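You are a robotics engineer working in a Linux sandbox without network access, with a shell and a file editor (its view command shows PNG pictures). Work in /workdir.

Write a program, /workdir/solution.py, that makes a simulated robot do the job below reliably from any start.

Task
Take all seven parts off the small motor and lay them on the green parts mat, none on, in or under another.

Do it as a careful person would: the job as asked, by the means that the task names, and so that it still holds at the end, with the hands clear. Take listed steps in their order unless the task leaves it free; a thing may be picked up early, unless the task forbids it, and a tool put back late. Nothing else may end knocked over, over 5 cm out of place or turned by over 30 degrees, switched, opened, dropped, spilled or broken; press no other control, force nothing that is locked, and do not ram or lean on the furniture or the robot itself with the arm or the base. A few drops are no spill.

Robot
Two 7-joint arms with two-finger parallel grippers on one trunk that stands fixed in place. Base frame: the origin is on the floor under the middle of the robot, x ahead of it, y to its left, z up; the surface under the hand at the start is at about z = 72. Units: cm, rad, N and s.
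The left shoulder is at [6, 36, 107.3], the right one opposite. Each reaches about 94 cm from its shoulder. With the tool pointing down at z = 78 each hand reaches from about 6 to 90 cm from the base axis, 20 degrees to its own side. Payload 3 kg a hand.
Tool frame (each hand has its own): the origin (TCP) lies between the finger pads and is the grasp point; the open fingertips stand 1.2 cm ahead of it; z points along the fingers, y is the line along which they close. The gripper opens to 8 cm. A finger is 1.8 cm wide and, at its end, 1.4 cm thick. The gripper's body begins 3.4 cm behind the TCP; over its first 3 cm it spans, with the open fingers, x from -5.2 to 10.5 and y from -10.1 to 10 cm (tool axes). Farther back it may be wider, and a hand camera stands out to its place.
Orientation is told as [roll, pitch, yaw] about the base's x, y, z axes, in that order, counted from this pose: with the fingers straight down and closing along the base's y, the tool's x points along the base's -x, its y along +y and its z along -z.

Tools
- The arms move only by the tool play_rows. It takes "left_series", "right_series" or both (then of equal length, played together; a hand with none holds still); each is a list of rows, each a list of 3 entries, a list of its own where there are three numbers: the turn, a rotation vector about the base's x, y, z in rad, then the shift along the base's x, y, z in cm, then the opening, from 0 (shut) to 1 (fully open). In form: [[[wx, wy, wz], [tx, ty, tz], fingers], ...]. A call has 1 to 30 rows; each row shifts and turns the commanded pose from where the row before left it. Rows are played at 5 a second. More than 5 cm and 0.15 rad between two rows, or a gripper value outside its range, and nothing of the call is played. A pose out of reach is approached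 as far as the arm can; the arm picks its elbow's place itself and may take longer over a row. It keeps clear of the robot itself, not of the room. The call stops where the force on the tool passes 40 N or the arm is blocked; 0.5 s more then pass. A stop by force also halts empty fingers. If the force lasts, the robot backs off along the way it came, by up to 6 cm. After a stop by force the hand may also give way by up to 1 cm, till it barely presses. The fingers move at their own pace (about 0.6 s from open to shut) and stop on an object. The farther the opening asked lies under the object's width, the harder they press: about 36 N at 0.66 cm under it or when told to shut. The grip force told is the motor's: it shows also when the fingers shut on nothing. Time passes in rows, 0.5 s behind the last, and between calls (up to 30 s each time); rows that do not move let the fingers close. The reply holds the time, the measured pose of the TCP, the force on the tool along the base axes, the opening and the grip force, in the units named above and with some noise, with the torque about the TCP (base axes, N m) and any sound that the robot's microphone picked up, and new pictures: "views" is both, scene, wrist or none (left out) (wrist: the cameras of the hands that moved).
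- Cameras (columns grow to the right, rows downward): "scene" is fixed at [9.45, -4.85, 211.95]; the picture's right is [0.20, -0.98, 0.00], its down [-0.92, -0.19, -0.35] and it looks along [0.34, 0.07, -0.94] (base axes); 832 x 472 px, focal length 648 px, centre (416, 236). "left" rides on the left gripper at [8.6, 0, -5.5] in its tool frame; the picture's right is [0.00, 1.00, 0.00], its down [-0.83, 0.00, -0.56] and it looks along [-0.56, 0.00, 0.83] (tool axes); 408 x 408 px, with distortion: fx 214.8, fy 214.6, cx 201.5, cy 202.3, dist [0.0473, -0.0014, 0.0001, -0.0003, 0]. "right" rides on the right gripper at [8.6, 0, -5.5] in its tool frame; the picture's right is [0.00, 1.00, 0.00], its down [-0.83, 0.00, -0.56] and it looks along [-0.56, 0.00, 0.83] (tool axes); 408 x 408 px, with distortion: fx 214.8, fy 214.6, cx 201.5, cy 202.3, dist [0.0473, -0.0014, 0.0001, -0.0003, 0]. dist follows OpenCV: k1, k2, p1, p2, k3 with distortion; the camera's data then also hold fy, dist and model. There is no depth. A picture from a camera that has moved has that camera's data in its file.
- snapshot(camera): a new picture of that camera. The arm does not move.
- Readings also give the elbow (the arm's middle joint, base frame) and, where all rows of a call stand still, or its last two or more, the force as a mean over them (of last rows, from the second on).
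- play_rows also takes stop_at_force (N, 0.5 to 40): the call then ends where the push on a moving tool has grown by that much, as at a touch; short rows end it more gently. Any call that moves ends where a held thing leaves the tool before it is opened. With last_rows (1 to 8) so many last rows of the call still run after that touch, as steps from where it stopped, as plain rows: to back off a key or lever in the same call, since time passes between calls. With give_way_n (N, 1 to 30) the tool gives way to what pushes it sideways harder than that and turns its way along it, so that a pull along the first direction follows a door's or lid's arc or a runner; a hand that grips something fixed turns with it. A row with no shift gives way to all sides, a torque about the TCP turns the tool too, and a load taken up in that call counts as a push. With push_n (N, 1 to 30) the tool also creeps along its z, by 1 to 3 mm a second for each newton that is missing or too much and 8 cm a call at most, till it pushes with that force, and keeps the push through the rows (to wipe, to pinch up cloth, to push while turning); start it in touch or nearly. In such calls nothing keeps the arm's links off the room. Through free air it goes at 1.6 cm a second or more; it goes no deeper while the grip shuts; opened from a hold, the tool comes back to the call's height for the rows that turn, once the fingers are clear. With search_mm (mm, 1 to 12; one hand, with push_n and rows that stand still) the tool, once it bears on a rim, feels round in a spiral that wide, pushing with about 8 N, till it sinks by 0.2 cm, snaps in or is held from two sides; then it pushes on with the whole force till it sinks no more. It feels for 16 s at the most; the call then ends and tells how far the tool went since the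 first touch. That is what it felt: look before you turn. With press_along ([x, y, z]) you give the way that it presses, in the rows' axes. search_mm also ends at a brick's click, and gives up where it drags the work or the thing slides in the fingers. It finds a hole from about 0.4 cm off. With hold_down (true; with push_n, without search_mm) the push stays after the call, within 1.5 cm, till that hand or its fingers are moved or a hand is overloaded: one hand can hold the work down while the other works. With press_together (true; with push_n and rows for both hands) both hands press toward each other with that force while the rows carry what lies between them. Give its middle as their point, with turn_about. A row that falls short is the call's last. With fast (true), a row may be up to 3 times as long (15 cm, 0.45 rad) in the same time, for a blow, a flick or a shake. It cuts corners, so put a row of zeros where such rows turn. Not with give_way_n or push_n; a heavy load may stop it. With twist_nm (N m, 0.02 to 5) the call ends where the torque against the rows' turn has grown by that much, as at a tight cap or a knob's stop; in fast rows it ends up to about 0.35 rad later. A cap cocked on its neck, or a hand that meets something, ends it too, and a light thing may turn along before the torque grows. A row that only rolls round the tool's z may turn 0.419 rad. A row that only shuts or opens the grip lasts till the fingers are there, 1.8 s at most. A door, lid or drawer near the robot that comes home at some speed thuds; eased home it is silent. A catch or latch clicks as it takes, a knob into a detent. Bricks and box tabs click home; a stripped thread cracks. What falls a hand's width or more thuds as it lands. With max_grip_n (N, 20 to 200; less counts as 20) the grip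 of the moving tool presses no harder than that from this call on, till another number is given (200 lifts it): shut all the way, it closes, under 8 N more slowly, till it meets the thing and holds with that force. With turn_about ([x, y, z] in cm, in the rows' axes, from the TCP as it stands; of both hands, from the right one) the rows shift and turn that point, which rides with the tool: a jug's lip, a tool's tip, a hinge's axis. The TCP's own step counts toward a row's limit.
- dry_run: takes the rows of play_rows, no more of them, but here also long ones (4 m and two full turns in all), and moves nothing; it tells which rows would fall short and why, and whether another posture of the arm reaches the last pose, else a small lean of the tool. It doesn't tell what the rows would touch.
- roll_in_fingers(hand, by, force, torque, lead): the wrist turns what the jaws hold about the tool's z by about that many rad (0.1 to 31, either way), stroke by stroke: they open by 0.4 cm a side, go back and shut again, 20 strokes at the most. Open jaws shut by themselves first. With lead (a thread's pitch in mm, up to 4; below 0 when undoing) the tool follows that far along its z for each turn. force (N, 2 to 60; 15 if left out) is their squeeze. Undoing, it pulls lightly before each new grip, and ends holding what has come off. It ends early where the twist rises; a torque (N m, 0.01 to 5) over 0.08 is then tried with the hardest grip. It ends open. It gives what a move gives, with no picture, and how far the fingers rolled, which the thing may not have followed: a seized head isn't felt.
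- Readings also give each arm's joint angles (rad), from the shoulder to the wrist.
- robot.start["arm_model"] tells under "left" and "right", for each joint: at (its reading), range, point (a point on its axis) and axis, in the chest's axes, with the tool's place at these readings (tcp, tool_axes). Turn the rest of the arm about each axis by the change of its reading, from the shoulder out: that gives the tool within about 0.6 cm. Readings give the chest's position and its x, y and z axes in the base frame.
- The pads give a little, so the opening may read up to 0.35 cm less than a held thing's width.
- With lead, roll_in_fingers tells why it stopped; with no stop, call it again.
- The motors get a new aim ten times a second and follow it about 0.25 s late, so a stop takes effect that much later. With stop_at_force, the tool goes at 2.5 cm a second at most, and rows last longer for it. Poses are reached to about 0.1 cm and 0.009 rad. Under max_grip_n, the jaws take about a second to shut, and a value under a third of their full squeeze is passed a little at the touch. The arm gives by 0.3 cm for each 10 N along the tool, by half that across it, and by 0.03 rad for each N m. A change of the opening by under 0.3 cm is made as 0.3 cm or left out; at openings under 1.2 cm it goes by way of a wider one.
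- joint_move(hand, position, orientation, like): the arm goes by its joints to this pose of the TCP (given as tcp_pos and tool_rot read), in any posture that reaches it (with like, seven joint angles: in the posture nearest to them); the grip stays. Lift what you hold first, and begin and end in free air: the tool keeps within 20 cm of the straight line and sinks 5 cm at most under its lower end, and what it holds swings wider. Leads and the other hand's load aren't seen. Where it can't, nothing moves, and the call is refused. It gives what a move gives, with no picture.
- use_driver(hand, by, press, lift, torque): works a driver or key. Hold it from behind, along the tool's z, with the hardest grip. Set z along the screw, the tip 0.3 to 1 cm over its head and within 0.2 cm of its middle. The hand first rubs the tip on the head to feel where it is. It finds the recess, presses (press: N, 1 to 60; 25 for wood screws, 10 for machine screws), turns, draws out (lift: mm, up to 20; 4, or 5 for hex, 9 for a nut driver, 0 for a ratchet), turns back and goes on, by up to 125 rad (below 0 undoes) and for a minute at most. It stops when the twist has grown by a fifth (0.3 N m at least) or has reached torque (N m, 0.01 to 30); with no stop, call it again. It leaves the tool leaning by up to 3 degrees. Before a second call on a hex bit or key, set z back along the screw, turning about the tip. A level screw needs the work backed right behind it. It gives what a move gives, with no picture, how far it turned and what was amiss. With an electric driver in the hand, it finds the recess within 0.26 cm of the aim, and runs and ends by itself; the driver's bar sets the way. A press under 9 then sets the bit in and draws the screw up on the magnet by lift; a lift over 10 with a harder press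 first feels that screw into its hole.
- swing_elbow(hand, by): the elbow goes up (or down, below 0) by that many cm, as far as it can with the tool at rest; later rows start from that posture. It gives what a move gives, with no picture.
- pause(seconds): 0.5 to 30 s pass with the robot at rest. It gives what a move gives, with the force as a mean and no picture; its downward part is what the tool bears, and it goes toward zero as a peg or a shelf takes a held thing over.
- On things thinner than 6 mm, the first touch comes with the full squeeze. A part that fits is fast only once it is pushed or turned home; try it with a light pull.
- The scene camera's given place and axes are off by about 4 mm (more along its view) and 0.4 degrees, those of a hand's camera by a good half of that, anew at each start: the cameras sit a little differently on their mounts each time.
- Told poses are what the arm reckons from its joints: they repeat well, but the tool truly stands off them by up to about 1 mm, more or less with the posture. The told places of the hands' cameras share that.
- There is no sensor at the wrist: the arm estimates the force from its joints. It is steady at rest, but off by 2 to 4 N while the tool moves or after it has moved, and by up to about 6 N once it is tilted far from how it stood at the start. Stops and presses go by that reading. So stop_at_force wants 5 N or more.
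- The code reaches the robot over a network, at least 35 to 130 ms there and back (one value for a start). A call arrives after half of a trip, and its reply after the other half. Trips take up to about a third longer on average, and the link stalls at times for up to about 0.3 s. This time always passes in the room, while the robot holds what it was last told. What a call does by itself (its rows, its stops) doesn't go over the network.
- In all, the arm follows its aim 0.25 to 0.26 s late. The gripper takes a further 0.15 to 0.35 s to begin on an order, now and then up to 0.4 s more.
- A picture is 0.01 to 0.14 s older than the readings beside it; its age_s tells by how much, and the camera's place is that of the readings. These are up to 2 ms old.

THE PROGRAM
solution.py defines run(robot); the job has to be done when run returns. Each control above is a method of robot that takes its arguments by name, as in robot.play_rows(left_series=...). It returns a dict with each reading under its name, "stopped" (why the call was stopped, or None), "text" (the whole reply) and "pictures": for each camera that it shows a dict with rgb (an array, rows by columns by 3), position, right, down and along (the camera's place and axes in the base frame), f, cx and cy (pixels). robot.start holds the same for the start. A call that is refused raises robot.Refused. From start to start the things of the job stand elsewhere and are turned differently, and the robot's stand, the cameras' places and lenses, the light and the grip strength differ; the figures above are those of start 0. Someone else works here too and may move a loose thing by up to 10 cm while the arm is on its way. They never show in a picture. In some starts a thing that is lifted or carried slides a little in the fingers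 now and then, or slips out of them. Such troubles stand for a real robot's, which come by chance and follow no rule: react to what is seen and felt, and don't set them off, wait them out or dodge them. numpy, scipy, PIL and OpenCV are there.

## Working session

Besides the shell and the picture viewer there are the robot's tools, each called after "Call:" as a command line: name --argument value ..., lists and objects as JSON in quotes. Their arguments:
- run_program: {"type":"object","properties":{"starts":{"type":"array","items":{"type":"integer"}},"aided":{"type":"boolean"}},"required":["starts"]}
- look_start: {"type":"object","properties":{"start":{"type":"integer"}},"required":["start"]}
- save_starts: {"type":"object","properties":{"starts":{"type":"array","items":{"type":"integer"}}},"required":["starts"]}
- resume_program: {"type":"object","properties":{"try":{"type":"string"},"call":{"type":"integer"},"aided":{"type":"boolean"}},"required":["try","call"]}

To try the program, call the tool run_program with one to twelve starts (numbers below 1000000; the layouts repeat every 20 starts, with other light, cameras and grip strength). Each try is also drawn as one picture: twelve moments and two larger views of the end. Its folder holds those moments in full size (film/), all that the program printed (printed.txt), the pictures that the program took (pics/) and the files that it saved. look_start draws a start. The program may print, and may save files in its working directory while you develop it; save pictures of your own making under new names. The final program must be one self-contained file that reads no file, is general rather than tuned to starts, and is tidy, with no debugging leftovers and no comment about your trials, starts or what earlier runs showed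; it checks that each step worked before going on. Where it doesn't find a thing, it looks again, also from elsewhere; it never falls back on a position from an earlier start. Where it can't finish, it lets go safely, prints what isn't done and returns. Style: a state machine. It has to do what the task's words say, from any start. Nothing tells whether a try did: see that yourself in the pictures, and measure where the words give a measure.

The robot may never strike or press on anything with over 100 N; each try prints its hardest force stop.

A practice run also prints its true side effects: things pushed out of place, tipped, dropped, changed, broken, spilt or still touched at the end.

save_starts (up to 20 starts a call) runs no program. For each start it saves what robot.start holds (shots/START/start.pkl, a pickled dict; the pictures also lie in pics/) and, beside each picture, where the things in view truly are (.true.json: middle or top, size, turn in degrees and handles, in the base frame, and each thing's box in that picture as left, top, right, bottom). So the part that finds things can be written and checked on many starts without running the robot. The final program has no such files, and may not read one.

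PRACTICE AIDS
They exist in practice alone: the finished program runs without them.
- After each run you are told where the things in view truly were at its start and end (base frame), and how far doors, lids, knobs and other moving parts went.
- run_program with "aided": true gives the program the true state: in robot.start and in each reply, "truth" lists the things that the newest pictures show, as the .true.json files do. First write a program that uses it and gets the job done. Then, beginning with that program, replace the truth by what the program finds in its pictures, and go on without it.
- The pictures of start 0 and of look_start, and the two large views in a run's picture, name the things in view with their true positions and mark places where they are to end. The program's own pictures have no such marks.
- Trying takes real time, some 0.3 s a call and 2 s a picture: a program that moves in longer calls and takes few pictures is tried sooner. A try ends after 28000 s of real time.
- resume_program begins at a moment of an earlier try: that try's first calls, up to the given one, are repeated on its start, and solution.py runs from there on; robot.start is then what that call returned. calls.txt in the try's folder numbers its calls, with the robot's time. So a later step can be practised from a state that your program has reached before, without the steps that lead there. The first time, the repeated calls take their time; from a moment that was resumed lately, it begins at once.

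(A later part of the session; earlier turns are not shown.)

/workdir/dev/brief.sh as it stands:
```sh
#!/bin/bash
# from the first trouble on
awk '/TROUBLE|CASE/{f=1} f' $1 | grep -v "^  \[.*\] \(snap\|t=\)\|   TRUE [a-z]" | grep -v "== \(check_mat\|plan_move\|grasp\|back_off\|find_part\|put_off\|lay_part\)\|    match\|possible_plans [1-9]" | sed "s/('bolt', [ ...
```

Call:
run_program --starts '[52,53,54,55,56,57,58,59,60,61,62,63]' --aided true

```text
start 52: the program ran to its end; ended at 770 s after 316 calls; force stops 0; side effects: none; picture: runs/027_start52/film.png
truly, at the start (base frame, cm): green parts mat top [56.6, -15.5, 72.4], turned -90.0 degrees; copper head gasket middle [57.2, 17.0, 80.1], turned -90.0 degrees; finned head middle [58.6, 17.0, 82.4], turned -90.0 degrees; short cam housing middle [58.6, 17.0, 86.2], turned -90.0 degrees; black head bolt middle [55.4, 20.2, 84.0], turned -90.0 degrees; black head bolt middle [55.4, 13.8, 84.0], turned -90.0 degrees; black head bolt middle [61.8, 20.2, 84.0], turned -90.0 degrees; black head bolt middle [61.8, 13.8, 84.0], turned -90.0 degrees; tee socket wrench middle [55.6, 38.0, 78.0], turned 0.0 degrees
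truly, at the end (base frame, cm): green parts mat top [56.6, -15.5, 72.4], turned -90.0 degrees; copper head gasket middle [47.8, -2.9, 72.5], turned -91.0 degrees; finned head middle [63.1, -6.1, 74.6], turned -90.0 degrees; short cam housing middle [46.9, -18.6, 74.0], turned 90.0 degrees; black head bolt middle [63.3, -21.8, 73.0], turned 49.0 degrees; black head bolt middle [57.7, -27.5, 73.0], turned 44.0 degrees; black head bolt middle [66.5, -19.1, 73.0], turned 49.0 degrees; black head bolt middle [60.5, -25.0, 73.0], turned 44.0 degrees
Trouble with the cam housing: released
Trouble with the finned head: released
Trouble with the gasket: released
All seven parts lie apart on the mat.

start 53: the program ran to its end; ended at 778 s after 317 calls; force stops 0; side effects: none; picture: runs/027_start53/film.png
truly, at the start (base frame, cm): green parts mat top [56.6, -15.5, 72.4], turned -90.0 degrees; copper head gasket middle [57.2, 17.0, 80.1], turned -90.0 degrees; finned head middle [58.6, 17.0, 82.4], turned -90.0 degrees; short cam housing middle [58.6, 17.0, 86.2], turned -90.0 degrees; black head bolt middle [55.4, 20.2, 84.0], turned -90.0 degrees; black head bolt middle [55.4, 13.8, 84.0], turned -90.0 degrees; black head bolt middle [61.8, 20.2, 84.0], turned -90.0 degrees; black head bolt middle [61.8, 13.8, 84.0], turned -90.0 degrees; tee socket wrench middle [55.6, 38.0, 78.0], turned 0.0 degrees; leaflet middle [79.3, 26.4, 85.3], turned -93.0 degrees
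truly, at the end (base frame, cm): 
Trouble with the cam housing: released
Trouble with the finned head: released
Trouble with the gasket: released
All seven parts lie apart on the mat.

start 54: the program ran to its end; ended at 769 s after 316 calls; force stops 2, the hardest at 40 N; side effects: none; picture: runs/027_start54/film.png
truly, at the start (base frame, cm): green parts mat top [46.6, -20.5, 72.4], turned -90.0 degrees; copper head gasket middle [47.2, 12.0, 80.1], turned -90.0 degrees; finned head middle [48.6, 12.0, 82.4], turned -90.0 degrees; short cam housing middle [48.6, 12.0, 86.2], turned -90.0 degrees; black head bolt middle [45.4, 15.2, 84.0], turned -90.0 degrees; black head bolt middle [45.4, 8.8, 84.0], turned -90.0 degrees; black head bolt middle [51.8, 15.2, 84.0], turned -90.0 degrees; black head bolt middle [51.8, 8.8, 84.0], turned -90.0 degrees; tee socket wrench middle [45.6, 33.0, 78.0], turned 0.0 degrees; leaflet middle [74.9, 0.2, 85.3], turned -77.0 degrees
truly, at the end (base frame, cm): 
Trouble with the cam housing: released
Trouble with the finned head: released
Trouble with the gasket: released
All seven parts lie apart on the mat.

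start 55: the program ran to its end; ended at 755 s after 298 calls; force stops 0; side effects: none; picture: runs/027_start55/film.png
truly, at the start (base frame, cm): green parts mat top [56.6, -10.5, 72.4], turned -90.0 degrees; copper head gasket middle [57.2, 22.0, 80.1], turned -90.0 degrees; finned head middle [58.6, 22.0, 82.4], turned -90.0 degrees; short cam housing middle [58.6, 22.0, 86.2], turned -90.0 degrees; black head bolt middle [55.4, 25.2, 84.0], turned -90.0 degrees; black head bolt middle [55.4, 18.8, 84.0], turned -90.0 degrees; black head bolt middle [61.8, 25.2, 84.0], turned -90.0 degrees; black head bolt middle [61.8, 18.8, 84.0], turned -90.0 degrees; tee socket wrench middle [55.6, 43.0, 78.0], turned 0.0 degrees
truly, at the end (base frame, cm): 
Trouble with the cam housing: released
Trouble with the finned head: released
Trouble with the gasket: released
All seven parts lie apart on the mat.

start 56: the program ran to its end; ended at 841 s after 350 calls; force stops 1, the hardest at 40 N; side effects: none; picture: runs/027_start56/film.png
truly, at the start (base frame, cm): green parts mat top [51.6, -10.5, 72.4], turned -90.0 degrees; copper head gasket middle [52.2, 22.0, 80.1], turned -90.0 degrees; finned head middle [53.6, 22.0, 82.4], turned -90.0 degrees; short cam housing middle [53.6, 22.0, 86.2], turned -90.0 degrees; black head bolt middle [50.4, 25.2, 84.0], turned -90.0 degrees; black head bolt middle [50.4, 18.8, 84.0], turned -90.0 degrees; black head bolt middle [56.8, 25.2, 84.0], turned -90.0 degrees; black head bolt middle [56.8, 18.8, 84.0], turned -90.0 degrees; tee socket wrench middle [50.6, 43.0, 78.0], turned 0.0 degrees
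truly, at the end (base frame, cm): 
Trouble with the cam housing: released
Trouble with the finned head: released
Trouble with the gasket: released
Trouble with the gasket: stopped in row 3 (left hand): the held thing left the tool; the commanded pose is now the measured one
Trouble with the gasket: stopped in row 9 (left hand): the held thing left the tool; the commanded pose is now the measured one
All seven parts lie apart on the mat.

start 57: the program ran to its end; ended at 845 s after 322 calls; force stops 2, the hardest at 40 N; side effects: none; picture: runs/027_start57/film.png
truly, at the start (base frame, cm): green parts mat top [56.6, -10.5, 72.4], turned -90.0 degrees; copper head gasket middle [57.2, 22.0, 80.1], turned -90.0 degrees; finned head middle [58.6, 22.0, 82.4], turned -90.0 degrees; short cam housing middle [58.6, 22.0, 86.2], turned -90.0 degrees; black head bolt middle [55.4, 25.2, 84.0], turned -90.0 degrees; black head bolt middle [55.4, 18.8, 84.0], turned -90.0 degrees; black head bolt middle [61.8, 25.2, 84.0], turned -90.0 degrees; black head bolt middle [61.8, 18.8, 84.0], turned -90.0 degrees; tee socket wrench middle [55.6, 43.0, 78.0], turned 0.0 degrees
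truly, at the end (base frame, cm): 
Trouble with the cam housing: released
Trouble with the finned head: released
Trouble with the gasket: released
All seven parts lie apart on the mat.

start 58: the program ran to its end; ended at 836 s after 320 calls; force stops 1, the hardest at 40 N; side effects: none; picture: runs/027_start58/film.png
truly, at the start (base frame, cm): green parts mat top [46.6, -10.5, 72.4], turned -90.0 degrees; copper head gasket middle [47.2, 22.0, 80.1], turned -90.0 degrees; finned head middle [48.6, 22.0, 82.4], turned -90.0 degrees; short cam housing middle [48.6, 22.0, 86.2], turned -90.0 degrees; black head bolt middle [45.4, 25.2, 84.0], turned -90.0 degrees; black head bolt middle [45.4, 18.8, 84.0], turned -90.0 degrees; black head bolt middle [51.8, 25.2, 84.0], turned -90.0 degrees; black head bolt middle [51.8, 18.8, 84.0], turned -90.0 degrees; tee socket wrench middle [45.6, 43.0, 78.0], turned 0.0 degrees; leaflet middle [71.9, 17.1, 85.3], turned -76.0 degrees
truly, at the end (base frame, cm): green parts mat top [46.6, -10.5, 72.4], turned -90.0 degrees; copper head gasket middle [37.7, 0.8, 72.5], turned -90.0 degrees; finned head middle [53.1, -1.2, 74.6], turned -90.0 degrees; short cam housing middle [36.8, -13.7, 74.0], turned -90.0 degrees; black head bolt middle [53.3, -17.3, 73.0], turned 45.0 degrees; black head bolt middle [47.7, -23.0, 73.0], turned 39.0 degrees; black head bolt middle [56.3, -14.4, 73.0], turned 49.0 degrees; black head bolt middle [50.3, -20.1, 73.0], turned 42.0 degrees
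Trouble with the cam housing: released
Trouble with the finned head: released
Trouble with the finned head: stopped in row 7 (left hand): the held thing left the tool; the commanded pose is now the measured one
Trouble with the gasket: released
All seven parts lie apart on the mat.

start 59: the program ran to its end; ended at 688 s after 283 calls; force stops 0; side effects: none; picture: runs/027_start59/film.png
truly, at the start (base frame, cm): green parts mat top [56.6, -20.5, 72.4], turned -90.0 degrees; copper head gasket middle [57.2, 12.0, 80.1], turned -90.0 degrees; finned head middle [58.6, 12.0, 82.4], turned -90.0 degrees; short cam housing middle [58.6, 12.0, 86.2], turned -90.0 degrees; black head bolt middle [55.4, 15.2, 84.0], turned -90.0 degrees; black head bolt middle [55.4, 8.8, 84.0], turned -90.0 degrees; black head bolt middle [61.8, 15.2, 84.0], turned -90.0 degrees; black head bolt middle [61.8, 8.8, 84.0], turned -90.0 degrees; tee socket wrench middle [55.6, 33.0, 78.0], turned 0.0 degrees; leaflet middle [87.9, 3.0, 85.3], turned -84.0 degrees
truly, at the end (base frame, cm): green parts mat top [56.6, -20.5, 72.4], turned -90.0 degrees; copper head gasket middle [46.8, -8.8, 72.5], turned 179.0 degrees; finned head middle [60.6, -8.3, 74.6], turned 90.0 degrees; short cam housing middle [46.8, -23.3, 74.0], turned -90.0 degrees; black head bolt middle [63.4, -26.9, 73.0], turned 46.0 degrees; black head bolt middle [57.6, -32.2, 73.0], turned 43.0 degrees; black head bolt middle [66.2, -23.7, 73.0], turned 49.0 degrees; black head bolt middle [60.4, -29.6, 73.0], turned 43.0 degrees; leaflet middle [87.9, 3.0, 85.3], turned -84.0 degrees; tee socket wrench middle [55.6, 33.0, 78.0], turned 0.0 degrees
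Trouble with the cam housing: released
Trouble with the finned head: released
Trouble with the gasket: released
All seven parts lie apart on the mat.

start 60: the program ran to its end; ended at 1340 s after 552 calls; force stops 2, the hardest at 40 N; side effects: sg housing was dropped, not set down; sg gasket was dropped, not set down; picture: runs/027_start60/film.png
truly, at the start (base frame, cm): green parts mat top [56.6, -15.5, 72.4], turned -90.0 degrees; copper head gasket middle [57.2, 17.0, 80.1], turned -90.0 degrees; finned head middle [58.6, 17.0, 82.4], turned -90.0 degrees; short cam housing middle [58.6, 17.0, 86.2], turned -90.0 degrees; black head bolt middle [55.4, 20.2, 84.0], turned -90.0 degrees; black head bolt middle [55.4, 13.8, 84.0], turned -90.0 degrees; black head bolt middle [61.8, 20.2, 84.0], turned -90.0 degrees; black head bolt middle [61.8, 13.8, 84.0], turned -90.0 degrees; tee socket wrench middle [55.6, 38.0, 78.0], turned 0.0 degrees
truly, at the end (base frame, cm): 
Trouble with the cam housing: released
Trouble with the finned head: released
Trouble with the gasket: released
Trouble with the gasket: the fingers missed it
Trouble with the gasket: stopped in row 3 (left hand): the held thing left the tool; the commanded pose is now the measured one
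Trouble with the gasket: stopped in row 2 (left hand): the held thing left the tool; the commanded pose is now the measured one
Trouble with the gasket: stopped in row 1 (left hand): the held thing left the tool; the commanded pose is now the measured one
Trouble with the gasket: the fingers missed it
Trouble with the gasket: stopped in row 1 (left hand): the held thing left the tool; the commanded pose is now the measured one
Trouble with the gasket: stopped in row 9 (left hand): the held thing left the tool; the commanded pose is now the measured one
All seven parts lie apart on the mat.

start 61: the program ran to its end; ended at 783 s after 323 calls; force stops 0; side effects: none; picture: runs/027_start61/film.png
truly, at the start (base frame, cm): green parts mat top [61.6, -15.5, 72.4], turned -90.0 degrees; finned head middle [63.6, 17.0, 82.4], turned -90.0 degrees; short cam housing middle [63.6, 17.0, 86.2], turned -90.0 degrees; black head bolt middle [60.4, 20.2, 84.0], turned -90.0 degrees; black head bolt middle [60.4, 13.8, 84.0], turned -90.0 degrees; black head bolt middle [66.8, 20.2, 84.0], turned -90.0 degrees; black head bolt middle [66.8, 13.8, 84.0], turned -90.0 degrees; tee socket wrench middle [60.6, 38.0, 78.0], turned 0.0 degrees
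truly, at the end (base frame, cm): green parts mat top [61.6, -15.5, 72.4], turned -90.0 degrees; copper head gasket middle [51.7, -4.5, 72.5], turned 180.0 degrees; finned head middle [65.0, -2.8, 74.6], turned 90.0 degrees; short cam housing middle [51.8, -18.6, 74.0], turned 90.0 degrees; black head bolt middle [68.2, -22.0, 73.0], turned 51.0 degrees; black head bolt middle [62.4, -27.8, 73.0], turned 44.0 degrees; black head bolt middle [71.1, -19.1, 73.0], turned 55.0 degrees; black head bolt middle [65.2, -24.9, 73.0], turned 48.0 degrees; tee socket wrench middle [60.6, 38.0, 78.0], turned 0.0 degrees; leaflet middle [92.6, 13.5, 85.3], turned -89.0 degrees
Trouble with the cam housing: released
Trouble with the finned head: released
Trouble with the gasket: released
Trouble with the gasket: stopped in row 5 (left hand): the held thing left the tool; the commanded pose is now the measured one
All seven parts lie apart on the mat.

start 62: the program ran to its end; ended at 759 s after 300 calls; force stops 2, the hardest at 40 N; side effects: none; picture: runs/027_start62/film.png
truly, at the start (base frame, cm): green parts mat top [46.6, -10.5, 72.4], turned -90.0 degrees; copper head gasket middle [47.2, 22.0, 80.1], turned -90.0 degrees; finned head middle [48.6, 22.0, 82.4], turned -90.0 degrees; short cam housing middle [48.6, 22.0, 86.2], turned -90.0 degrees; black head bolt middle [45.4, 25.2, 84.0], turned -90.0 degrees; black head bolt middle [45.4, 18.8, 84.0], turned -90.0 degrees; black head bolt middle [51.8, 25.2, 84.0], turned -90.0 degrees; black head bolt middle [51.8, 18.8, 84.0], turned -90.0 degrees; tee socket wrench middle [45.6, 43.0, 78.0], turned 0.0 degrees; leaflet middle [76.7, 14.0, 85.3], turned -95.0 degrees
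truly, at the end (base frame, cm): green parts mat top [46.6, -10.5, 72.4], turned -90.0 degrees; copper head gasket middle [37.7, 0.6, 72.5], turned -90.0 degrees; finned head middle [53.0, -1.5, 74.6], turned -91.0 degrees; short cam housing middle [36.9, -13.5, 74.0], turned -90.0 degrees; black head bolt middle [53.3, -17.4, 73.0], turned 45.0 degrees; black head bolt middle [47.5, -22.8, 73.0], turned 39.0 degrees; black head bolt middle [56.2, -14.5, 73.0], turned 47.0 degrees; black head bolt middle [50.5, -20.0, 73.0], turned 42.0 degrees
Trouble with the cam housing: released
Trouble with the finned head: released
Trouble with the gasket: released
All seven parts lie apart on the mat.

start 63: the program ran to its end; ended at 850 s after 344 calls; force stops 0; side effects: none; picture: runs/027_start63/film.png
truly, at the start (base frame, cm): green parts mat top [51.6, -10.5, 72.4], turned -90.0 degrees; copper head gasket middle [52.2, 22.0, 80.1], turned -90.0 degrees; finned head middle [53.6, 22.0, 82.4], turned -90.0 degrees; short cam housing middle [53.6, 22.0, 86.2], turned -90.0 degrees; black head bolt middle [50.4, 25.2, 84.0], turned -90.0 degrees; black head bolt middle [50.4, 18.8, 84.0], turned -90.0 degrees; black head bolt middle [56.8, 25.2, 84.0], turned -90.0 degrees; black head bolt middle [56.8, 18.8, 84.0], turned -90.0 degrees; tee socket wrench middle [50.6, 43.0, 78.0], turned 0.0 degrees; leaflet middle [77.2, 23.4, 85.3], turned -82.0 degrees
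truly, at the end (base frame, cm): green parts mat top [51.6, -10.5, 72.4], turned -90.0 degrees; copper head gasket middle [42.7, 1.0, 72.5], turned -90.0 degrees; finned head middle [58.3, -1.1, 74.6], turned -90.0 degrees; short cam housing middle [42.1, -13.4, 74.0], turned -90.0 degrees; black head bolt middle [58.1, -17.0, 73.0], turned 46.0 degrees; black head bolt middle [52.5, -22.2, 73.0], turned 43.0 degrees; black head bolt middle [61.4, -13.9, 73.0], turned 52.0 degrees; black head bolt middle [55.6, -19.9, 73.0], turned 46.0 degrees
Trouble with the cam housing: released
Trouble with the finned head: released
Trouble with the gasket: released
All seven parts lie apart on the mat.
```

```bash
cd /workdir; for s in 56 60 61; do echo "##### $s"; dev/brief.sh runs/027_start$s/log.txt | awk '/CASE gasket/{f=1} f' | grep -v "sweep\| mat \|== find"; done; grep -B1 -h "passed its limit" runs/02[457]_start*/log.txt | grep -v TROUBLE | grep -B1 "passed its limit" | sed 's/q367=[^]]*]//' | cut -c1-120 | head -40
```

```text
##### 56
CASE gasket released at row 5 d=8
 TROUBLE released
CASE-TRUE [([-1.4, -0.1, 80.1], -90.0, 0)]
 FOUND gasket [ -4.97 -13.06 72.88] yaw 25.6 tilt 4 TRUE [([-1.4, -0.1, 80.1], -90.0, 0)]
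 PLAN [-6.4 0. 0.6] w 2.6 place [42.89 6.19 73.37] angles [-0.06 0.03 -2.69] lev 0.07 spot [44.25 0.96] turn -0.44
 TROUBLE stopped in row 3 (left hand): the held thing left the tool; the commanded pose is now the measured one
 FOUND gasket [ -4.78 -13.79 72.81] yaw 25.9 tilt 3 TRUE [([-1.4, -0.1, 80.1], -90.0, 0)]
 PLAN [-6.4 0. 0.6] w 2.6 place [43.09 5.43 73.34] angles [-0.05 0.02 -2.69] lev 0.06 spot [44.28 1.03] turn -0.45
 TROUBLE stopped in row 9 (left hand): the held thing left the tool; the commanded pose is now the measured one
##### 60
CASE gasket released at row 8 d=16
 TROUBLE released
CASE-TRUE [([-1.5, -0.1, 80.1], -90.0, 0)]
 FOUND gasket [ -6.59 -13.88 72.54] yaw -0.2 tilt 1 TRUE [([-1.5, -0.1, 80.1], -90.0, 0)]
 PLAN [-6.4 0. 0.6] w 2.6 place [45.7 3.23 73.23] angles [ 0.01 0. -0. ] lev 0.01 spot [49.06 -4.23] turn 0.00
 TROUBLE the fingers missed it
 FOUND gasket [ -6.01 -13.98 72.56] yaw -11.3 tilt 1 TRUE [([-1.5, -0.1, 80.1], -90.0, 0)]
 PLAN [ 0. -3.35 0.6 ] w 2.1 place [52.02 -0.17 73.2 ] angles [ 0.01 0. -0.2 ] lev 0.01 spot [48.91 -4.18] turn 0.20
 TROUBLE stopped in row 3 (left hand): the held thing left the tool; the commanded pose is now the measured one
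 FOUND gasket [ -5.48 -13.83 72.53] yaw -4.5 tilt 0 TRUE [([-1.5, -0.1, 80.1], -90.0, 0)]
 PLAN [ 0. -3.35 0.6 ] w 2.1 place [52.95 -0.07 73.19] angles [ 0.01 0. -0.08] lev 0.01 spot [49. -4.22] turn 0.08
 TROUBLE stopped in row 2 (left hand): the held thing left the tool; the commanded pose is now the measured one
 FOUND gasket [ -5.45 -13.75 72.56] yaw -4.9 tilt 0 TRUE [([-1.5, -0.1, 80.1], -90.0, 0)]
 PLAN [ 0. -3.35 0.6 ] w 2.1 place [52.96 0.01 73.21] angles [ 0.01 0. -0.09] lev 0.01 spot [49.03 -4.3 ] turn 0.09
 TROUBLE stopped in row 1 (left hand): the held thing left the tool; the commanded pose is now the measured one
 FOUND gasket [ -5.41 -13.68 72.52] yaw -3.8 tilt 1 TRUE [([-1.5, -0.1, 80.1], -90.0, 0)]
 PLAN [-6.4 0. 0.6] w 2.6 place [46.9 3.83 73.21] angles [ 0.01 0. -0.07] lev 0.01 spot [48.96 -4.27] turn 0.07
 TROUBLE the fingers missed it
 FOUND gasket [ -5.47 -14.68 72.57] yaw -26.3 tilt 0 TRUE [([-1.5, -0.1, 80.1], -90.0, 0)]
 PLAN [ 0. -3.35 0.6 ] w 2.1 place [51.74 -0.59 73.22] angles [ 0.01 0. -0.46] lev 0.01 spot [49.08 -4.21] turn 0.46
 TROUBLE stopped in row 1 (left hand): the held thing left the tool; the commanded pose is now the measured one
 FOUND gasket [ -5.27 -14.62 72.51] yaw -25.7 tilt 0 TRUE [([-1.5, -0.1, 80.1], -90.0, 0)]
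 PLAN [-6.4 0. 0.6] w 2.6 place [47.65 5.25 73.21] angles [-0.01 0.5 -3.59] lev 0.01 spot [49.06 -4.23] turn 0.45
 TROUBLE stopped in row 9 (left hand): the held thing left the tool; the commanded pose is now the measured one
##### 61
CASE gasket released at row 11 d=7
 TROUBLE released
CASE-TRUE [([-12.3, -5.3, 72.7], -150.0, 8)]
 FOUND gasket [-11.68 -6.63 72.87] yaw -60.5 tilt 7 TRUE [([-12.3, -5.3, 72.7], -150.0, 8)]
 PLAN [3.35 0. 0.6 ] w 2.1 place [53.48 7.51 73.85] angles [-0.09 -0.09 0.52] lev 0.13 spot [51.12 -5.72] turn -0.52
 TROUBLE stopped in row 5 (left hand): the held thing left the tool; the commanded pose is now the measured one
== move_aside gasket
 FOUND gasket [-13.32 -7.95 72.21] yaw -69.6 tilt 0 TRUE [([-13.8, -6.6, 72.1], -159.0, 0)]
 PLAN [ 0. -3.35 0.6 ] w 2.1 place [47.14 7.9 72.88] angles [ 0. -0. -1.21] lev 0.00 spot [51.58 -5.83] turn -0.36
  [13] t=24.1 l play_6 p=[40.43 13.76 89.25] a=[0.   0.   3.14] w=2.58 F=[-1. -0.  0.]  
  [14] t=25.3 l play_14 p=[40.57 13.79 89.32] a=[0.   0.   3.14] w=1.22 F=[-1.  0. -0.]   STOP=stopped in row 1 (left ha
--
  [26] t=67.6 l play_13 p=[45.38  8.73 89.69] a=[0.   0.01 3.13] w=2.61 F=[-1. -0. -2.]  
  [27] t=68.6 l play_14 p=[45.42  8.77 89.77] a=[ 0.    0.01 -3.14] w=1.22 F=[-0. -2.  0.]   STOP=stopped in row 1 (left
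--
  [123] t=350.4 l play_13 p=[56.88 25.2  89.33] a=[-0.01  0.    3.13] w=2.6 F=[ 0.  0. -1.]  
  [124] t=351.4 l play_14 p=[56.89 25.21 89.35] a=[-0.01  0.    3.14] w=1.2 F=[-0.  1. -1.]   STOP=stopped in row 1 (lef
--
      TRUE gasket [47.5  0.9 74.5] yaw -90.0 tilt 0
  [200] t=516.7 l play_7 p=[42.56  0.84 73.63] a=[-0.  0.  0.] w=2.53 F=[ 0. -2.  0.]   STOP=stopped in row 7 (left hand
--
  [22] t=53.8 l play_13 p=[55.44 13.84 89.54] a=[0.   0.   3.13] w=2.59 F=[ 0. -1. -1.]  
  [23] t=54.8 l play_14 p=[55.44 13.78 89.61] a=[0.   0.   3.14] w=1.2 F=[ 1.  1. -0.]   STOP=stopped in row 1 (left han
--
  [31] t=89.6 l play_13 p=[45.56 13.79 89.93] a=[ 0.   -0.    3.14] w=2.6 F=[ 0. -0.  1.]  
  [32] t=90.8 l play_14 p=[45.57 13.78 90.07] a=[ 0.   -0.   -3.14] w=1.22 F=[0. 0. 4.]   STOP=stopped in row 2 (left ha
--
  [51] t=131.7 l play_6 p=[51.89 13.79 89.21] a=[-0.    0.   -3.14] w=2.63 F=[-1. -1.  1.]  
  [52] t=132.8 l play_14 p=[51.94 13.76 89.31] a=[-0.    0.   -3.14] w=1.22 F=[-0. -1.  1.]   STOP=stopped in row 1 (lef
--
  [30] t=83.1 l play_13 p=[45.36 18.82 89.88] a=[-0.   -0.   -3.13] w=2.62 F=[-1. -1.  0.]  
  [31] t=84.1 l play_14 p=[45.42 18.82 89.97] a=[-0.   -0.   -3.13] w=1.22 F=[-1.  1.  0.]   STOP=stopped in row 1 (left
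--
  [51] t=139.5 l play_13 p=[46.77 13.86 89.34] a=[ 0.   -0.    3.13] w=2.61 F=[3. 1. 0.]  
  [52] t=140.6 l play_14 p=[46.8  13.78 89.39] a=[ 0.01 -0.    3.13] w=1.19 F=[ 2.  1. -1.]   STOP=stopped in row 1 (lef
--
  [138] t=399.8 l play_13 p=[46.76 20.24 89.84] a=[ 0.01 -0.   -3.14] w=2.61 F=[ 3. -0.  0.]  
  [139] t=400.9 l play_14 p=[46.76 20.17 89.9 ] a=[ 0.01 -0.   -3.14] w=1.22 F=[ 3. -1.  1.]   STOP=stopped in row 1 (le
--
  [235] t=603.1 l play_16 p=[43.76  1.24 97.05] a=[ 0.08  0.01 -0.01] w=2.99 F=[ 4. -1.  0.]  
  [236] t=605.1 l play_6 p=[43.73  1.27 78.37] a=[ 0.08  0.02 -0.01] w=2.99 F=[2. 0. 1.]   STOP=stopped in row 6 (left h
--
  [449] t=1101.7 l play_5 p=[37.77 -7.01 79.43] a=[ 0.    0.   -1.57] w=1.8 F=[ 2. -2. -0.]  
  [450] t=1103.4 l play_12 p=[37.76 -6.93 78.13] a=[ 0.01  0.   -1.57] w=1.8 F=[ 2. -0.  0.]   STOP=stopped in row 6 (le
--
  [320] t=793.6 l play_16 p=[ 44.69 -19.05  96.99] a=[-0.01 -0.01 -0.88] w=4.39 F=[-2. -0.  3.]  
  [321] t=795.4 l play_5 p=[ 44.58 -18.93  78.07] a=[-0.02  0.   -0.89] w=4.43 F=[ 1. -1.  0.]   STOP=stopped in row 5 (
--
  [13] t=24.7 l play_5 p=[45.33  8.79 89.23] a=[ 0.    0.   -3.14] w=2.57 F=[1. 1. 0.]  
```

```bash
cd /workdir; cat > dev/gl.sh <<'E'
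#!/bin/bash
# gasket grasps: plan, last feel, shut, next
for f in "$@"; do echo "## $f"; awk '/CASE gasket/{f=1} f' $f | awk '/PLAN/{plan=$0; getline; if($0~/grasp gasket/){print substr(plan,9,85)}; next} /^  \[.*t=/{pp=p; p=$0} /== lay_part|TROUBLE the fingers missed/{print "     " substr(pp,index(pp,"p=")) ; print "     " substr(p,index(p,"p=")); if($0~/missed/) print "     MISSED"} /TROUBLE.*left the tool/{print "     LEFT " substr($0,23,7)}' | sed 's/a=\[[^]]*\]//; s/q367=[^]]*]//; s/STOP=stopped in row \([0-9]*\).*/STOP \1/; s/  */ /g' | paste -sd' ' | sed 's/ \[\( \?-\?[0-9.]* \+-\?[0-9.]* \+0.6 \?\)\] w/\n[\1] w/g'; done
E
chmod +x dev/gl.sh; dev/gl.sh runs/025_start4[78]/log.txt runs/027_start*/log.txt | cut -c1-230
```

```text
## runs/025_start47/log.txt

## runs/025_start48/log.txt

## runs/027_start52/log.txt

[-6.4 0. 0.6] w 2.6 place [64.17 -1.63 77.92] angles [-0. -0.01 -1.43] lev 0.51  p=[64.21 -1.58 78.12] w=3.7 F=[-2. 4. 3.]   p=[64.19 -1.67 78.09] w=2.55 F=[-2. -0. 4.] 
## runs/027_start53/log.txt

[-6.4 0. 0.6] w 2.6 place [46.03 3.6 73.26] angles [ 0.01 0. -0. ] lev 0.01  p=[46.05 3.56 73.61] w=3.82 F=[ 1. -0. -0.] STOP 12  p=[46.05 3.56 73.61] w=2.54 F=[ 1. -1. -0.] 
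## runs/027_start54/log.txt

[ 0. -3.35 0.6 ] w 2.1 place [50.32 1.64 75.61] angles [ 0.01 0.47 -1.62] lev 0  p=[50.36 1.72 75.55] w=2.97 F=[-1. 1. -2.]   p=[50.39 1.69 75.59] w=2.0 F=[ 1. 2. -2.] 
## runs/027_start55/log.txt

[3.35 0. 0.6 ] w 2.1 place [56.33 12.21 74.94] angles [ 0.01 0.21 -1.57] lev 0.51  p=[56.33 12.17 74.86] w=3.15 F=[ 1. -0. -0.]   p=[56.34 12.18 74.88] w=1.95 F=[ 2. -0. 0.] 
## runs/027_start56/log.txt

[-6.4 0. 0.6] w 2.6 place [42.89 6.19 73.37] angles [-0.06 0.03 -2.69] lev 0.07  p=[42.89 6.13 73.84] w=3.74 F=[0. 0. 3.] STOP 12  p=[42.88 6.13 73.84] w=2.52 F=[ 0. -0. 2.]   LEFT row 3 ( 
[-6.4 0. 0.6] w 2.6 place [43.09 5.43 73.34] angles [-0.05 0.02 -2.69] lev 0.06  p=[43.09 5.35 73.78] w=3.74 F=[-0. -1. 1.] STOP 12  p=[43.08 5.39 73.79] w=2.56 F=[ 0. -1. 1.]   LEFT row 9 (
## runs/027_start57/log.txt

[-6.4 0. 0.6] w 2.6 place [51.92 22.36 80.84] angles [-0.01 -0.01 -0.05] lev 0.01  p=[51.97 22.35 80.86] w=3.8 F=[ 1. -1. 0.]   p=[51.96 22.35 80.86] w=2.53 F=[ 1. -0. 0.] 
## runs/027_start58/log.txt

[ 0. -3.35 0.6 ] w 2.1 place [48.04 11.38 75.65] angles [ 0. 0.44 -1.57] lev 0  p=[48.14 11.32 75.68] w=3.0 F=[ 0. -2. -0.]   p=[48.09 11.37 75.74] w=1.97 F=[-0. -1. 0.] 
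## runs/027_start59/log.txt

[-6.4 0. 0.6] w 2.6 place [52.43 11.81 80.99] angles [-0.01 0. 0.1 ] lev 0.01  p=[52.51 11.83 81.06] w=3.8 F=[ 0. -1. 1.]   p=[52.51 11.83 81.03] w=2.54 F=[-0. -1. 2.] 
## runs/027_start60/log.txt

[-6.4 0. 0.6] w 2.6 place [45.7 3.23 73.23] angles [ 0.01 0. -0. ] lev 0.01  p=[45.74 3.19 73.68] w=3.69 F=[2. 0. 2.] STOP 12  p=[45.71 3.21 73.79] w=0.0 F=[-1. 0. 4.]   MISSED 
[ 0. -3.35 0.6 ] w 2.1 place [52.02 -0.17 73.2 ] angles [ 0.01 0. -0.2 ] lev 0  p=[52. -0.18 73.69] w=2.96 F=[-0. 1. 2.] STOP 12  p=[52.01 -0.22 73.69] w=1.94 F=[-1. -2. 0.]   LEFT row 3 ( 
[ 0. -3.35 0.6 ] w 2.1 place [52.95 -0.07 73.19] angles [ 0.01 0. -0.08] lev 0  p=[52.93 -0.09 73.67] w=2.94 F=[-1. -1. 2.] STOP 12  p=[52.92 -0.1 73.67] w=1.94 F=[-1. -0. 1.]   LEFT row 2 ( 
[ 0. -3.35 0.6 ] w 2.1 place [52.96 0.01 73.21] angles [ 0.01 0. -0.09] lev 0  LEFT row 1 ( 
[-6.4 0. 0.6] w 2.6 place [46.9 3.83 73.21] angles [ 0.01 0. -0.07] lev 0.01  p=[46.85 3.85 73.69] w=3.7 F=[1. 0. 1.] STOP 12  p=[46.98 3.84 73.79] w=0.0 F=[ 1. -0. 3.]   MISSED 
[ 0. -3.35 0.6 ] w 2.1 place [51.74 -0.59 73.22] angles [ 0.01 0. -0.46] lev 0  LEFT row 1 ( 
[-6.4 0. 0.6] w 2.6 place [47.65 5.25 73.21] angles [-0.01 0.5 -3.59] lev 0.01  p=[47.6 5.22 73.94] w=3.7 F=[2. 1. 2.] STOP 12  p=[47.6 5.28 73.93] w=2.51 F=[2. 2. 1.]   LEFT row 9 (
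## runs/027_start61/log.txt

[3.35 0. 0.6 ] w 2.1 place [53.48 7.51 73.85] angles [-0.09 -0.09 0.52] lev 0.13  p=[53.38 7.61 73.84] w=2.97 F=[-2. -1. 1.]   p=[53.38 7.61 73.85] w=1.92 F=[-2. -1. 0.]   LEFT row 5 ( 
[ 0. -3.35 0.6 ] w 2.1 place [47.14 7.9 72.88] angles [ 0. -0. -1.21] lev 0  p=[47.1 7.9 73.24] w=2.92 F=[-1. 0. 1.] STOP 13  p=[47.1 7.9 73.24] w=1.94 F=[-1. 0. 1.] 
## runs/027_start62/log.txt

[-6.4 0. 0.6] w 2.6 place [40.75 19.03 80.86] angles [-0.01 -0. 0.03] lev 0.01  p=[40.74 19.07 80.82] w=3.76 F=[-1. -1. 2.]   p=[40.75 19.07 80.82] w=2.52 F=[-0. -1. 2.] 
## runs/027_start63/log.txt

[-6.4 0. 0.6] w 2.6 place [41.74 11.26 73.89] angles [ 0.15 -0. 0.02] lev 0.15  p=[41.83 11.33 74.12] w=3.8 F=[-0. -1. -0.] STOP 12  p=[41.82 11.33 74.12] w=2.54 F=[-1. -1. -0.] 
```

```bash
cd /workdir; ls; ls src dev; wc -l src/*; cat dev/build.sh; cat dev/mk.sh
```

```text
__pycache__
dev
pics
runs
shots
solution.py
src
src_v2
start0
dev:
brief.sh
build.sh
drops.py
e1.py
e10.py
e11.py
e12.py
e13.py
e14.py
e15.py
e16.py
e17.py
e2.py
e3.py
e4.py
e5.py
e6.py
e7.py
e8.py
e9.py
ed.py
gl.sh
hooks.py
hs.py
last.sh
lg.sh
lib0.py
lib1.py
lib2.py
mk.sh
mont.py
proxy.py
t1.py
t2.py
t3.py
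viz.py
x1.py

src:
a_head.py
b_vision.py
c_parts.py
d_arm.py
e_job.py
  104 src/a_head.py
  190 src/b_vision.py
  177 src/c_parts.py
  180 src/d_arm.py
  395 src/e_job.py
 1046 total
#!/bin/bash
cd /workdir
if [ "$1" = final ]; then cat src/?_*.py > solution.py; else cat src/?_*.py dev/proxy.py dev/hooks.py $1 > solution.py; fi
python -m py_compile solution.py && wc -l solution.py
#!/bin/bash
# mk.sh bolts housings heads gaskets seed
cd /workdir; (echo "NB,NH,NE,NG,SEED=$1,$2,$3,$4,$5"; cat dev/drops.py) > /tmp/drops_cfg.py; dev/build.sh /tmp/drops_cfg.py
```

```bash
cd /workdir; cat src/a_head* src/b_vision*
```

```text
"""Take the seven parts off the small motor and lay them apart on the green mat.

The job is a state machine (class Job). After every part it looks at the mat, and what is
missing there decides the next step, so a part that was lost on the way is sought and laid again.
"""
import contextlib
import itertools
import math
from collections import Counter
from dataclasses import dataclass, replace

import cv2
import numpy as np
from scipy.ndimage import map_coordinates
from scipy.optimize import least_squares
from scipy.spatial.transform import Rotation

PI = math.pi
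UP = np.array([0.0, 0.0, 1.0])

TABLE = 72.0
MAT_TOP = TABLE + 0.4
BLOCK_TOP = TABLE + 8.0
BLOCK_HALF = 5.6
HOLE_PITCH = 3.2
HOLES = [(a, b, 0) for b in (-HOLE_PITCH, HOLE_PITCH) for a in (-HOLE_PITCH, HOLE_PITCH)]


class Trouble(Exception):
    """A step did not work."""


# ---------------------------------------------------------------- geometry

def vec(xy, z):
    return np.array([xy[0], xy[1], z], float)


def unit(vector):
    return vector / max(np.linalg.norm(vector), 1e-9)


def apart(one, other):
    """Distance as seen from above."""
    return np.linalg.norm(one[..., :2] - other[..., :2], axis=-1)


def heading(angle):
    return np.array([math.cos(angle), math.sin(angle), 0.0])


def wrap(angle, period=2 * PI):
    return (angle + period / 2) % period - period / 2


def spin(rotvec):
    return Rotation.from_rotvec(rotvec).as_matrix()


def level_grid(middle, half, step):
    """A square of points at the height of `middle`; rows run along x, columns along y."""
    ticks = np.arange(-round(half / step), round(half / step) + 1) * step
    x, y = np.meshgrid(ticks, ticks, indexing='ij')
    return np.dstack([x, y, np.zeros_like(x)]) + middle


def lattice(*spans):
    """Points that fill a block, given its span along each axis."""
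    return np.array(list(itertools.product(*(np.linspace(low, high, 2 + int((high - low) / 1.6)) for low, high in spans))))


def box(a, b, half_a, half_b, radius=0.0):
    """Signed distance from a rounded box about the origin."""
    da, db = abs(a) - half_a + radius, abs(b) - half_b + radius
    return np.hypot(np.maximum(da, 0), np.maximum(db, 0)) + np.minimum(np.maximum(da, db), 0) - radius


class Pose:
    """A place and three axes (the columns of `axes`) in the base frame."""

    def __init__(self, place, axes):
        self.place, self.axes = np.array(place, float), axes

    @classmethod
    def level(cls, place, yaw=0.0):
        return cls(place, spin(yaw * UP))

    def points(self, local):
        return self.place + np.asarray(local, float) @ self.axes.T

    def local(self, points):
        return (points - self.place) @ self.axes

    @property
    def yaw(self):
        return math.atan2(self.axes[1, 0], self.axes[0, 0])

    def turned(self, rotvec):
        return Pose(self.place, spin(rotvec) @ self.axes)

    def levelling(self):
        """The least turn after which it lies flat, either side up."""
        normal = self.axes[:, 2] * math.copysign(1, self.axes[2, 2])
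        return unit(np.cross(normal, UP)) * math.acos(min(normal[2], 1))


# ---------------------------------------------------------------- vision

GOOD_MATCH = 0.68


class View:
    """A hand camera's picture together with the camera's geometry."""

    FINGER_ROWS = 0.645  # the fingers show below this share of the picture's height

    def __init__(self, picture, offset=(0.0, 0.0, 0.0)):
        self.axes = np.array([picture['right'], picture['down'], picture['along']], float).T
        self.place = np.array(picture['position'], float) + self.axes @ offset
        self.focal = picture['f'], picture.get('fy', picture['f'])
        self.centre = picture['cx'], picture['cy']
        self.dist = np.array(picture.get('dist', np.zeros(5)), float)
        rgb = cv2.GaussianBlur(np.asarray(picture['rgb'], np.float32), (0, 0), 0.7) + 8
        red, green, blue = cv2.split(rgb)
        self.layers = {'metal': np.log(red),
                       'light': np.log(green + blue),
                       'copper': np.clip((red - blue) / (red + blue), 0.22, 0.45),
                       'hue': (green - np.maximum(red, blue)) / green,
                       'green': green - (red + blue) / 2}

    def sample(self, layer, points):
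        """The layer's value at each point, and whether the picture shows the point."""
        local = (points - self.place) @ self.axes
        x, y = (local[..., i] / np.maximum(local[..., 2], 0.1) for i in (0, 1))
        k1, k2, p1, p2, k3 = self.dist
        r2 = np.minimum(x * x + y * y, 4)
        gain = 1 + r2 * (k1 + r2 * (k2 + r2 * k3))
        column = self.focal[0] * (x * gain + 2 * p1 * x * y + p2 * (r2 + 2 * x * x)) + self.centre[0]
        row = self.focal[1] * (y * gain + 2 * p2 * x * y + p1 * (r2 + 2 * y * y)) + self.centre[1]
        height, width = self.layers[layer].shape
        shown = (column >= 0) & (column <= width - 1) & (row >= 0) & (row <= height * self.FINGER_ROWS)
        return map_coordinates(self.layers[layer], [row, column], order=1, mode='nearest'), shown

    def faces(self, pose):
        return unit(self.place - pose.place) @ pose.axes[:, 2] > 0.45


def standardised(values):
    return (values - values.mean()) / (values.std() + 0.01)


class Face:
    """The look of one flat face. `draw` tells how far inside the bright area a point is, and if it counts."""

    LEANS = [spin(tilt * heading(2 * PI * index / count))
             for tilt, count in ((0, 1), (0.45, 6), (0.85, 10), (1.25, 12)) for index in range(count)]

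    def __init__(self, draw, half, layer='metal', period=PI, step=0.3, leans=LEANS, witnesses=2):
        self.draw, self.half, self.layer, self.period, self.step = draw, half, layer, period, step
        self.leans, self.witnesses = leans, witnesses
        grid = level_grid(np.zeros(3), half, 0.2)
        shade, counts = self.shade(grid)
        self.points, self.values = grid[counts], standardised(shade[counts])
        patch = level_grid(np.zeros(3), half, step)
        self.patterns = [(yaw, *self.shade(patch @ spin(yaw * UP))) for yaw in np.arange(0, period - 0.01, PI / 18)]

    def shade(self, points):
        bright, counts = self.draw(points[..., 0], points[..., 1])
        return np.clip(0.5 + bright / 0.35, 0, 1).astype(np.float32), counts

    def search(self, view, plane, reach, allowed=None):
        """The best match within one plane: its score and pose."""
        grid = plane.points(level_grid(np.zeros(3), reach + self.half, self.step))
        image, shown = view.sample(self.layer, grid)
        rim = len(self.patterns[0][1]) // 2
        middles = grid[rim:-rim, rim:-rim]
        valid = cv2.blur(np.float32(shown), (2 * rim, 2 * rim))[rim:-rim, rim:-rim] > 0.9
        if allowed:
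            valid &= allowed(middles)
        best = (-1.0, plane)
        for yaw, shade, counts in self.patterns if valid.any() else []:
            score = cv2.matchTemplate(image, shade, cv2.TM_CCOEFF_NORMED, mask=np.float32(counts))
            score = np.where(valid & np.isfinite(score) & (score < 1), score, -1)
            index = np.unravel_index(score.argmax(), score.shape)
            if score[index] > best[0]:
                best = (score[index], Pose(middles[index], plane.axes @ spin(yaw * UP)))
        return best

    def seen(self, view, pose):
        return standardised(view.sample(self.layer, pose.points(self.points))[0])

    def score(self, view, pose):
        """Correlation of the picture with the face at this pose."""
        if not view.faces(pose) or view.sample(self.layer, pose.points(self.points))[1].mean() < 0.85:
            return 0.0
        return np.mean(self.seen(view, pose) * self.values)

    def fit(self, views, pose, free_turns='z'):
        """Refine a pose in all the views together; it may turn about those of its own axes."""
        def moved(change):
            return Pose(pose.place + change[:3], pose.axes @ Rotation.from_euler(free_turns, change[3:] / 4)
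                        .as_matrix().reshape(3, 3))

        def misfits(change):
            return np.concatenate([self.seen(view, moved(change - 1)) - self.values for view in views])

        solved = least_squares(misfits, np.ones(3 + len(free_turns)), diff_step=0.02, xtol=1e-3, max_nfev=25)
        return moved(solved.x - 1)

    def match(self, view, middle, reach):
        """The level pose near `middle` that suits one picture, or None."""
        pose = self.fit([view], self.search(view, Pose.level(middle), reach)[1])
        return pose if self.score(view, pose) > GOOD_MATCH and abs(pose.place[2] - middle[2]) < 1.5 else None

    def sweep(self, views, middle, reach, allowed):
        """The score and the pose, at any lean and height near `middle`, on which enough views agree best."""
        guesses = []
        for view, axes, offset in itertools.product(views, self.leans, np.arange(2 - reach, reach, 4)):
            plane = Pose(middle + offset * axes[:, 2], axes)
            if view.faces(plane):
                guesses.append((*self.search(view, plane, reach, allowed), view))
        turns = ('zyx', 'zyx') if len(self.leans) > 1 else ('z', 'zy')
        best = (0.0, None)
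        for _, pose, first in sorted(guesses, key=lambda guess: -guess[0])[:16]:
            pose = self.fit([first], pose, turns[0])
            agreeing = [view for view in views if self.score(view, pose) > 0.25]
            if len(agreeing) > 1:
                pose = self.search(first, self.fit(agreeing, pose, turns[1]), 0.5)[1]
                pose = self.fit(agreeing, pose, turns[1])
                score = np.mean(sorted(self.score(view, pose) for view in views)[-self.witnesses:])
                if score > best[0] and allowed(pose.place):
                    best = (score, pose)
        return best


def holes(a, b, radius=0.47):
    return np.hypot(abs(a) - HOLE_PITCH, abs(b) - HOLE_PITCH) - radius


def draw_housing(a, b, hole=0.47):
    bright = np.minimum(holes(a, b, hole), box(a, b, 3.38, 2.3, 0.5))
    return bright, (box(a, b, 4.25, 4.25, 0.6) < 0) & (box(a, b, 2.1, 1.75) > 0)


def draw_bolted_housing(a, b):
    return draw_housing(a, b, 0.85)


def draw_head(a, b):
    caps = 1.05 - np.hypot(abs(a) - 1.5, b)
    return np.minimum(holes(a, b), np.maximum(box(a, b, 3.1, 2.2, 0.5), caps)), box(a, b, 4.2, 4.2, 0.6) < 0


def draw_head_underside(a, b):
    return np.minimum(holes(a, b), np.hypot(a, b) - 2.1), (box(a, b, 4.3, 4.3, 0.6) < 0) & (np.hypot(a, b) > 1.3)


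def draw_gasket(a, b):
    outline = np.minimum(box(a, b, 4.4, 4.4, 0.9), box(a + 5.2, b, 2.0, 1.3, 0.3))
    return np.minimum.reduce([-outline, np.hypot(a, b) - 2.4, holes(a, b)]), outline < 0.9


def draw_bolt(a, b):
    outline = np.minimum(box(a, b, 4.85, 0.4, 0.2), box(a + 4.25, b, 0.6, 0.75, 0.3))
    return outline, outline < 0.7


BOLTED_FACE = Face(draw_bolted_housing, 4.2)
HOUSING_FACE = Face(draw_housing, 4.2)
HEAD_FACE = Face(draw_head, 4.2)
HEAD_UNDERSIDE = Face(draw_head_underside, 4.2, period=PI / 2)
GASKET_FACE = Face(draw_gasket, 8.0, 'copper', 2 * PI, step=0.5)
BOLT_FACE = Face(draw_bolt, 5.7, 'light', 2 * PI, leans=Face.LEANS[:1], witnesses=3)


def has_bolt(views, poses, offset):
    """Whether a flange darkens the housing's face at this offset from its middle."""
    disc = level_grid(np.zeros(3), 0.9, 0.1)
    disc = disc[np.linalg.norm(disc, axis=-1) < 0.9]
    shares = []
    for view, pose in zip(views, poses):
        metal = np.median(view.sample('metal', pose.points(HOUSING_FACE.points[HOUSING_FACE.values > 0]))[0])
        shares.append(np.mean(view.sample('metal', pose.place + offset + disc)[0] < metal - 0.6))
    return np.mean(shares) > 0.45


def head_from_underside(views, pose):
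    """The pose of the head's top face. The underside looks the same four ways round: the ports tell which."""
    def brightness(yaw):
        ports = np.array([(a, b, -2.3) for a in (-6.9, -6.2, 6.2, 6.9) for b in (-0.8, 0, 0.8)]) @ spin(yaw * UP).T
        return np.mean([view.sample('metal', pose.points(ports))[0] for view in views])

    turned = pose.axes @ spin(max((0, PI / 2), key=brightness) * UP)
    return Pose(pose.points([0, 0, -HEAD.height]), turned * [1, -1, -1])
```

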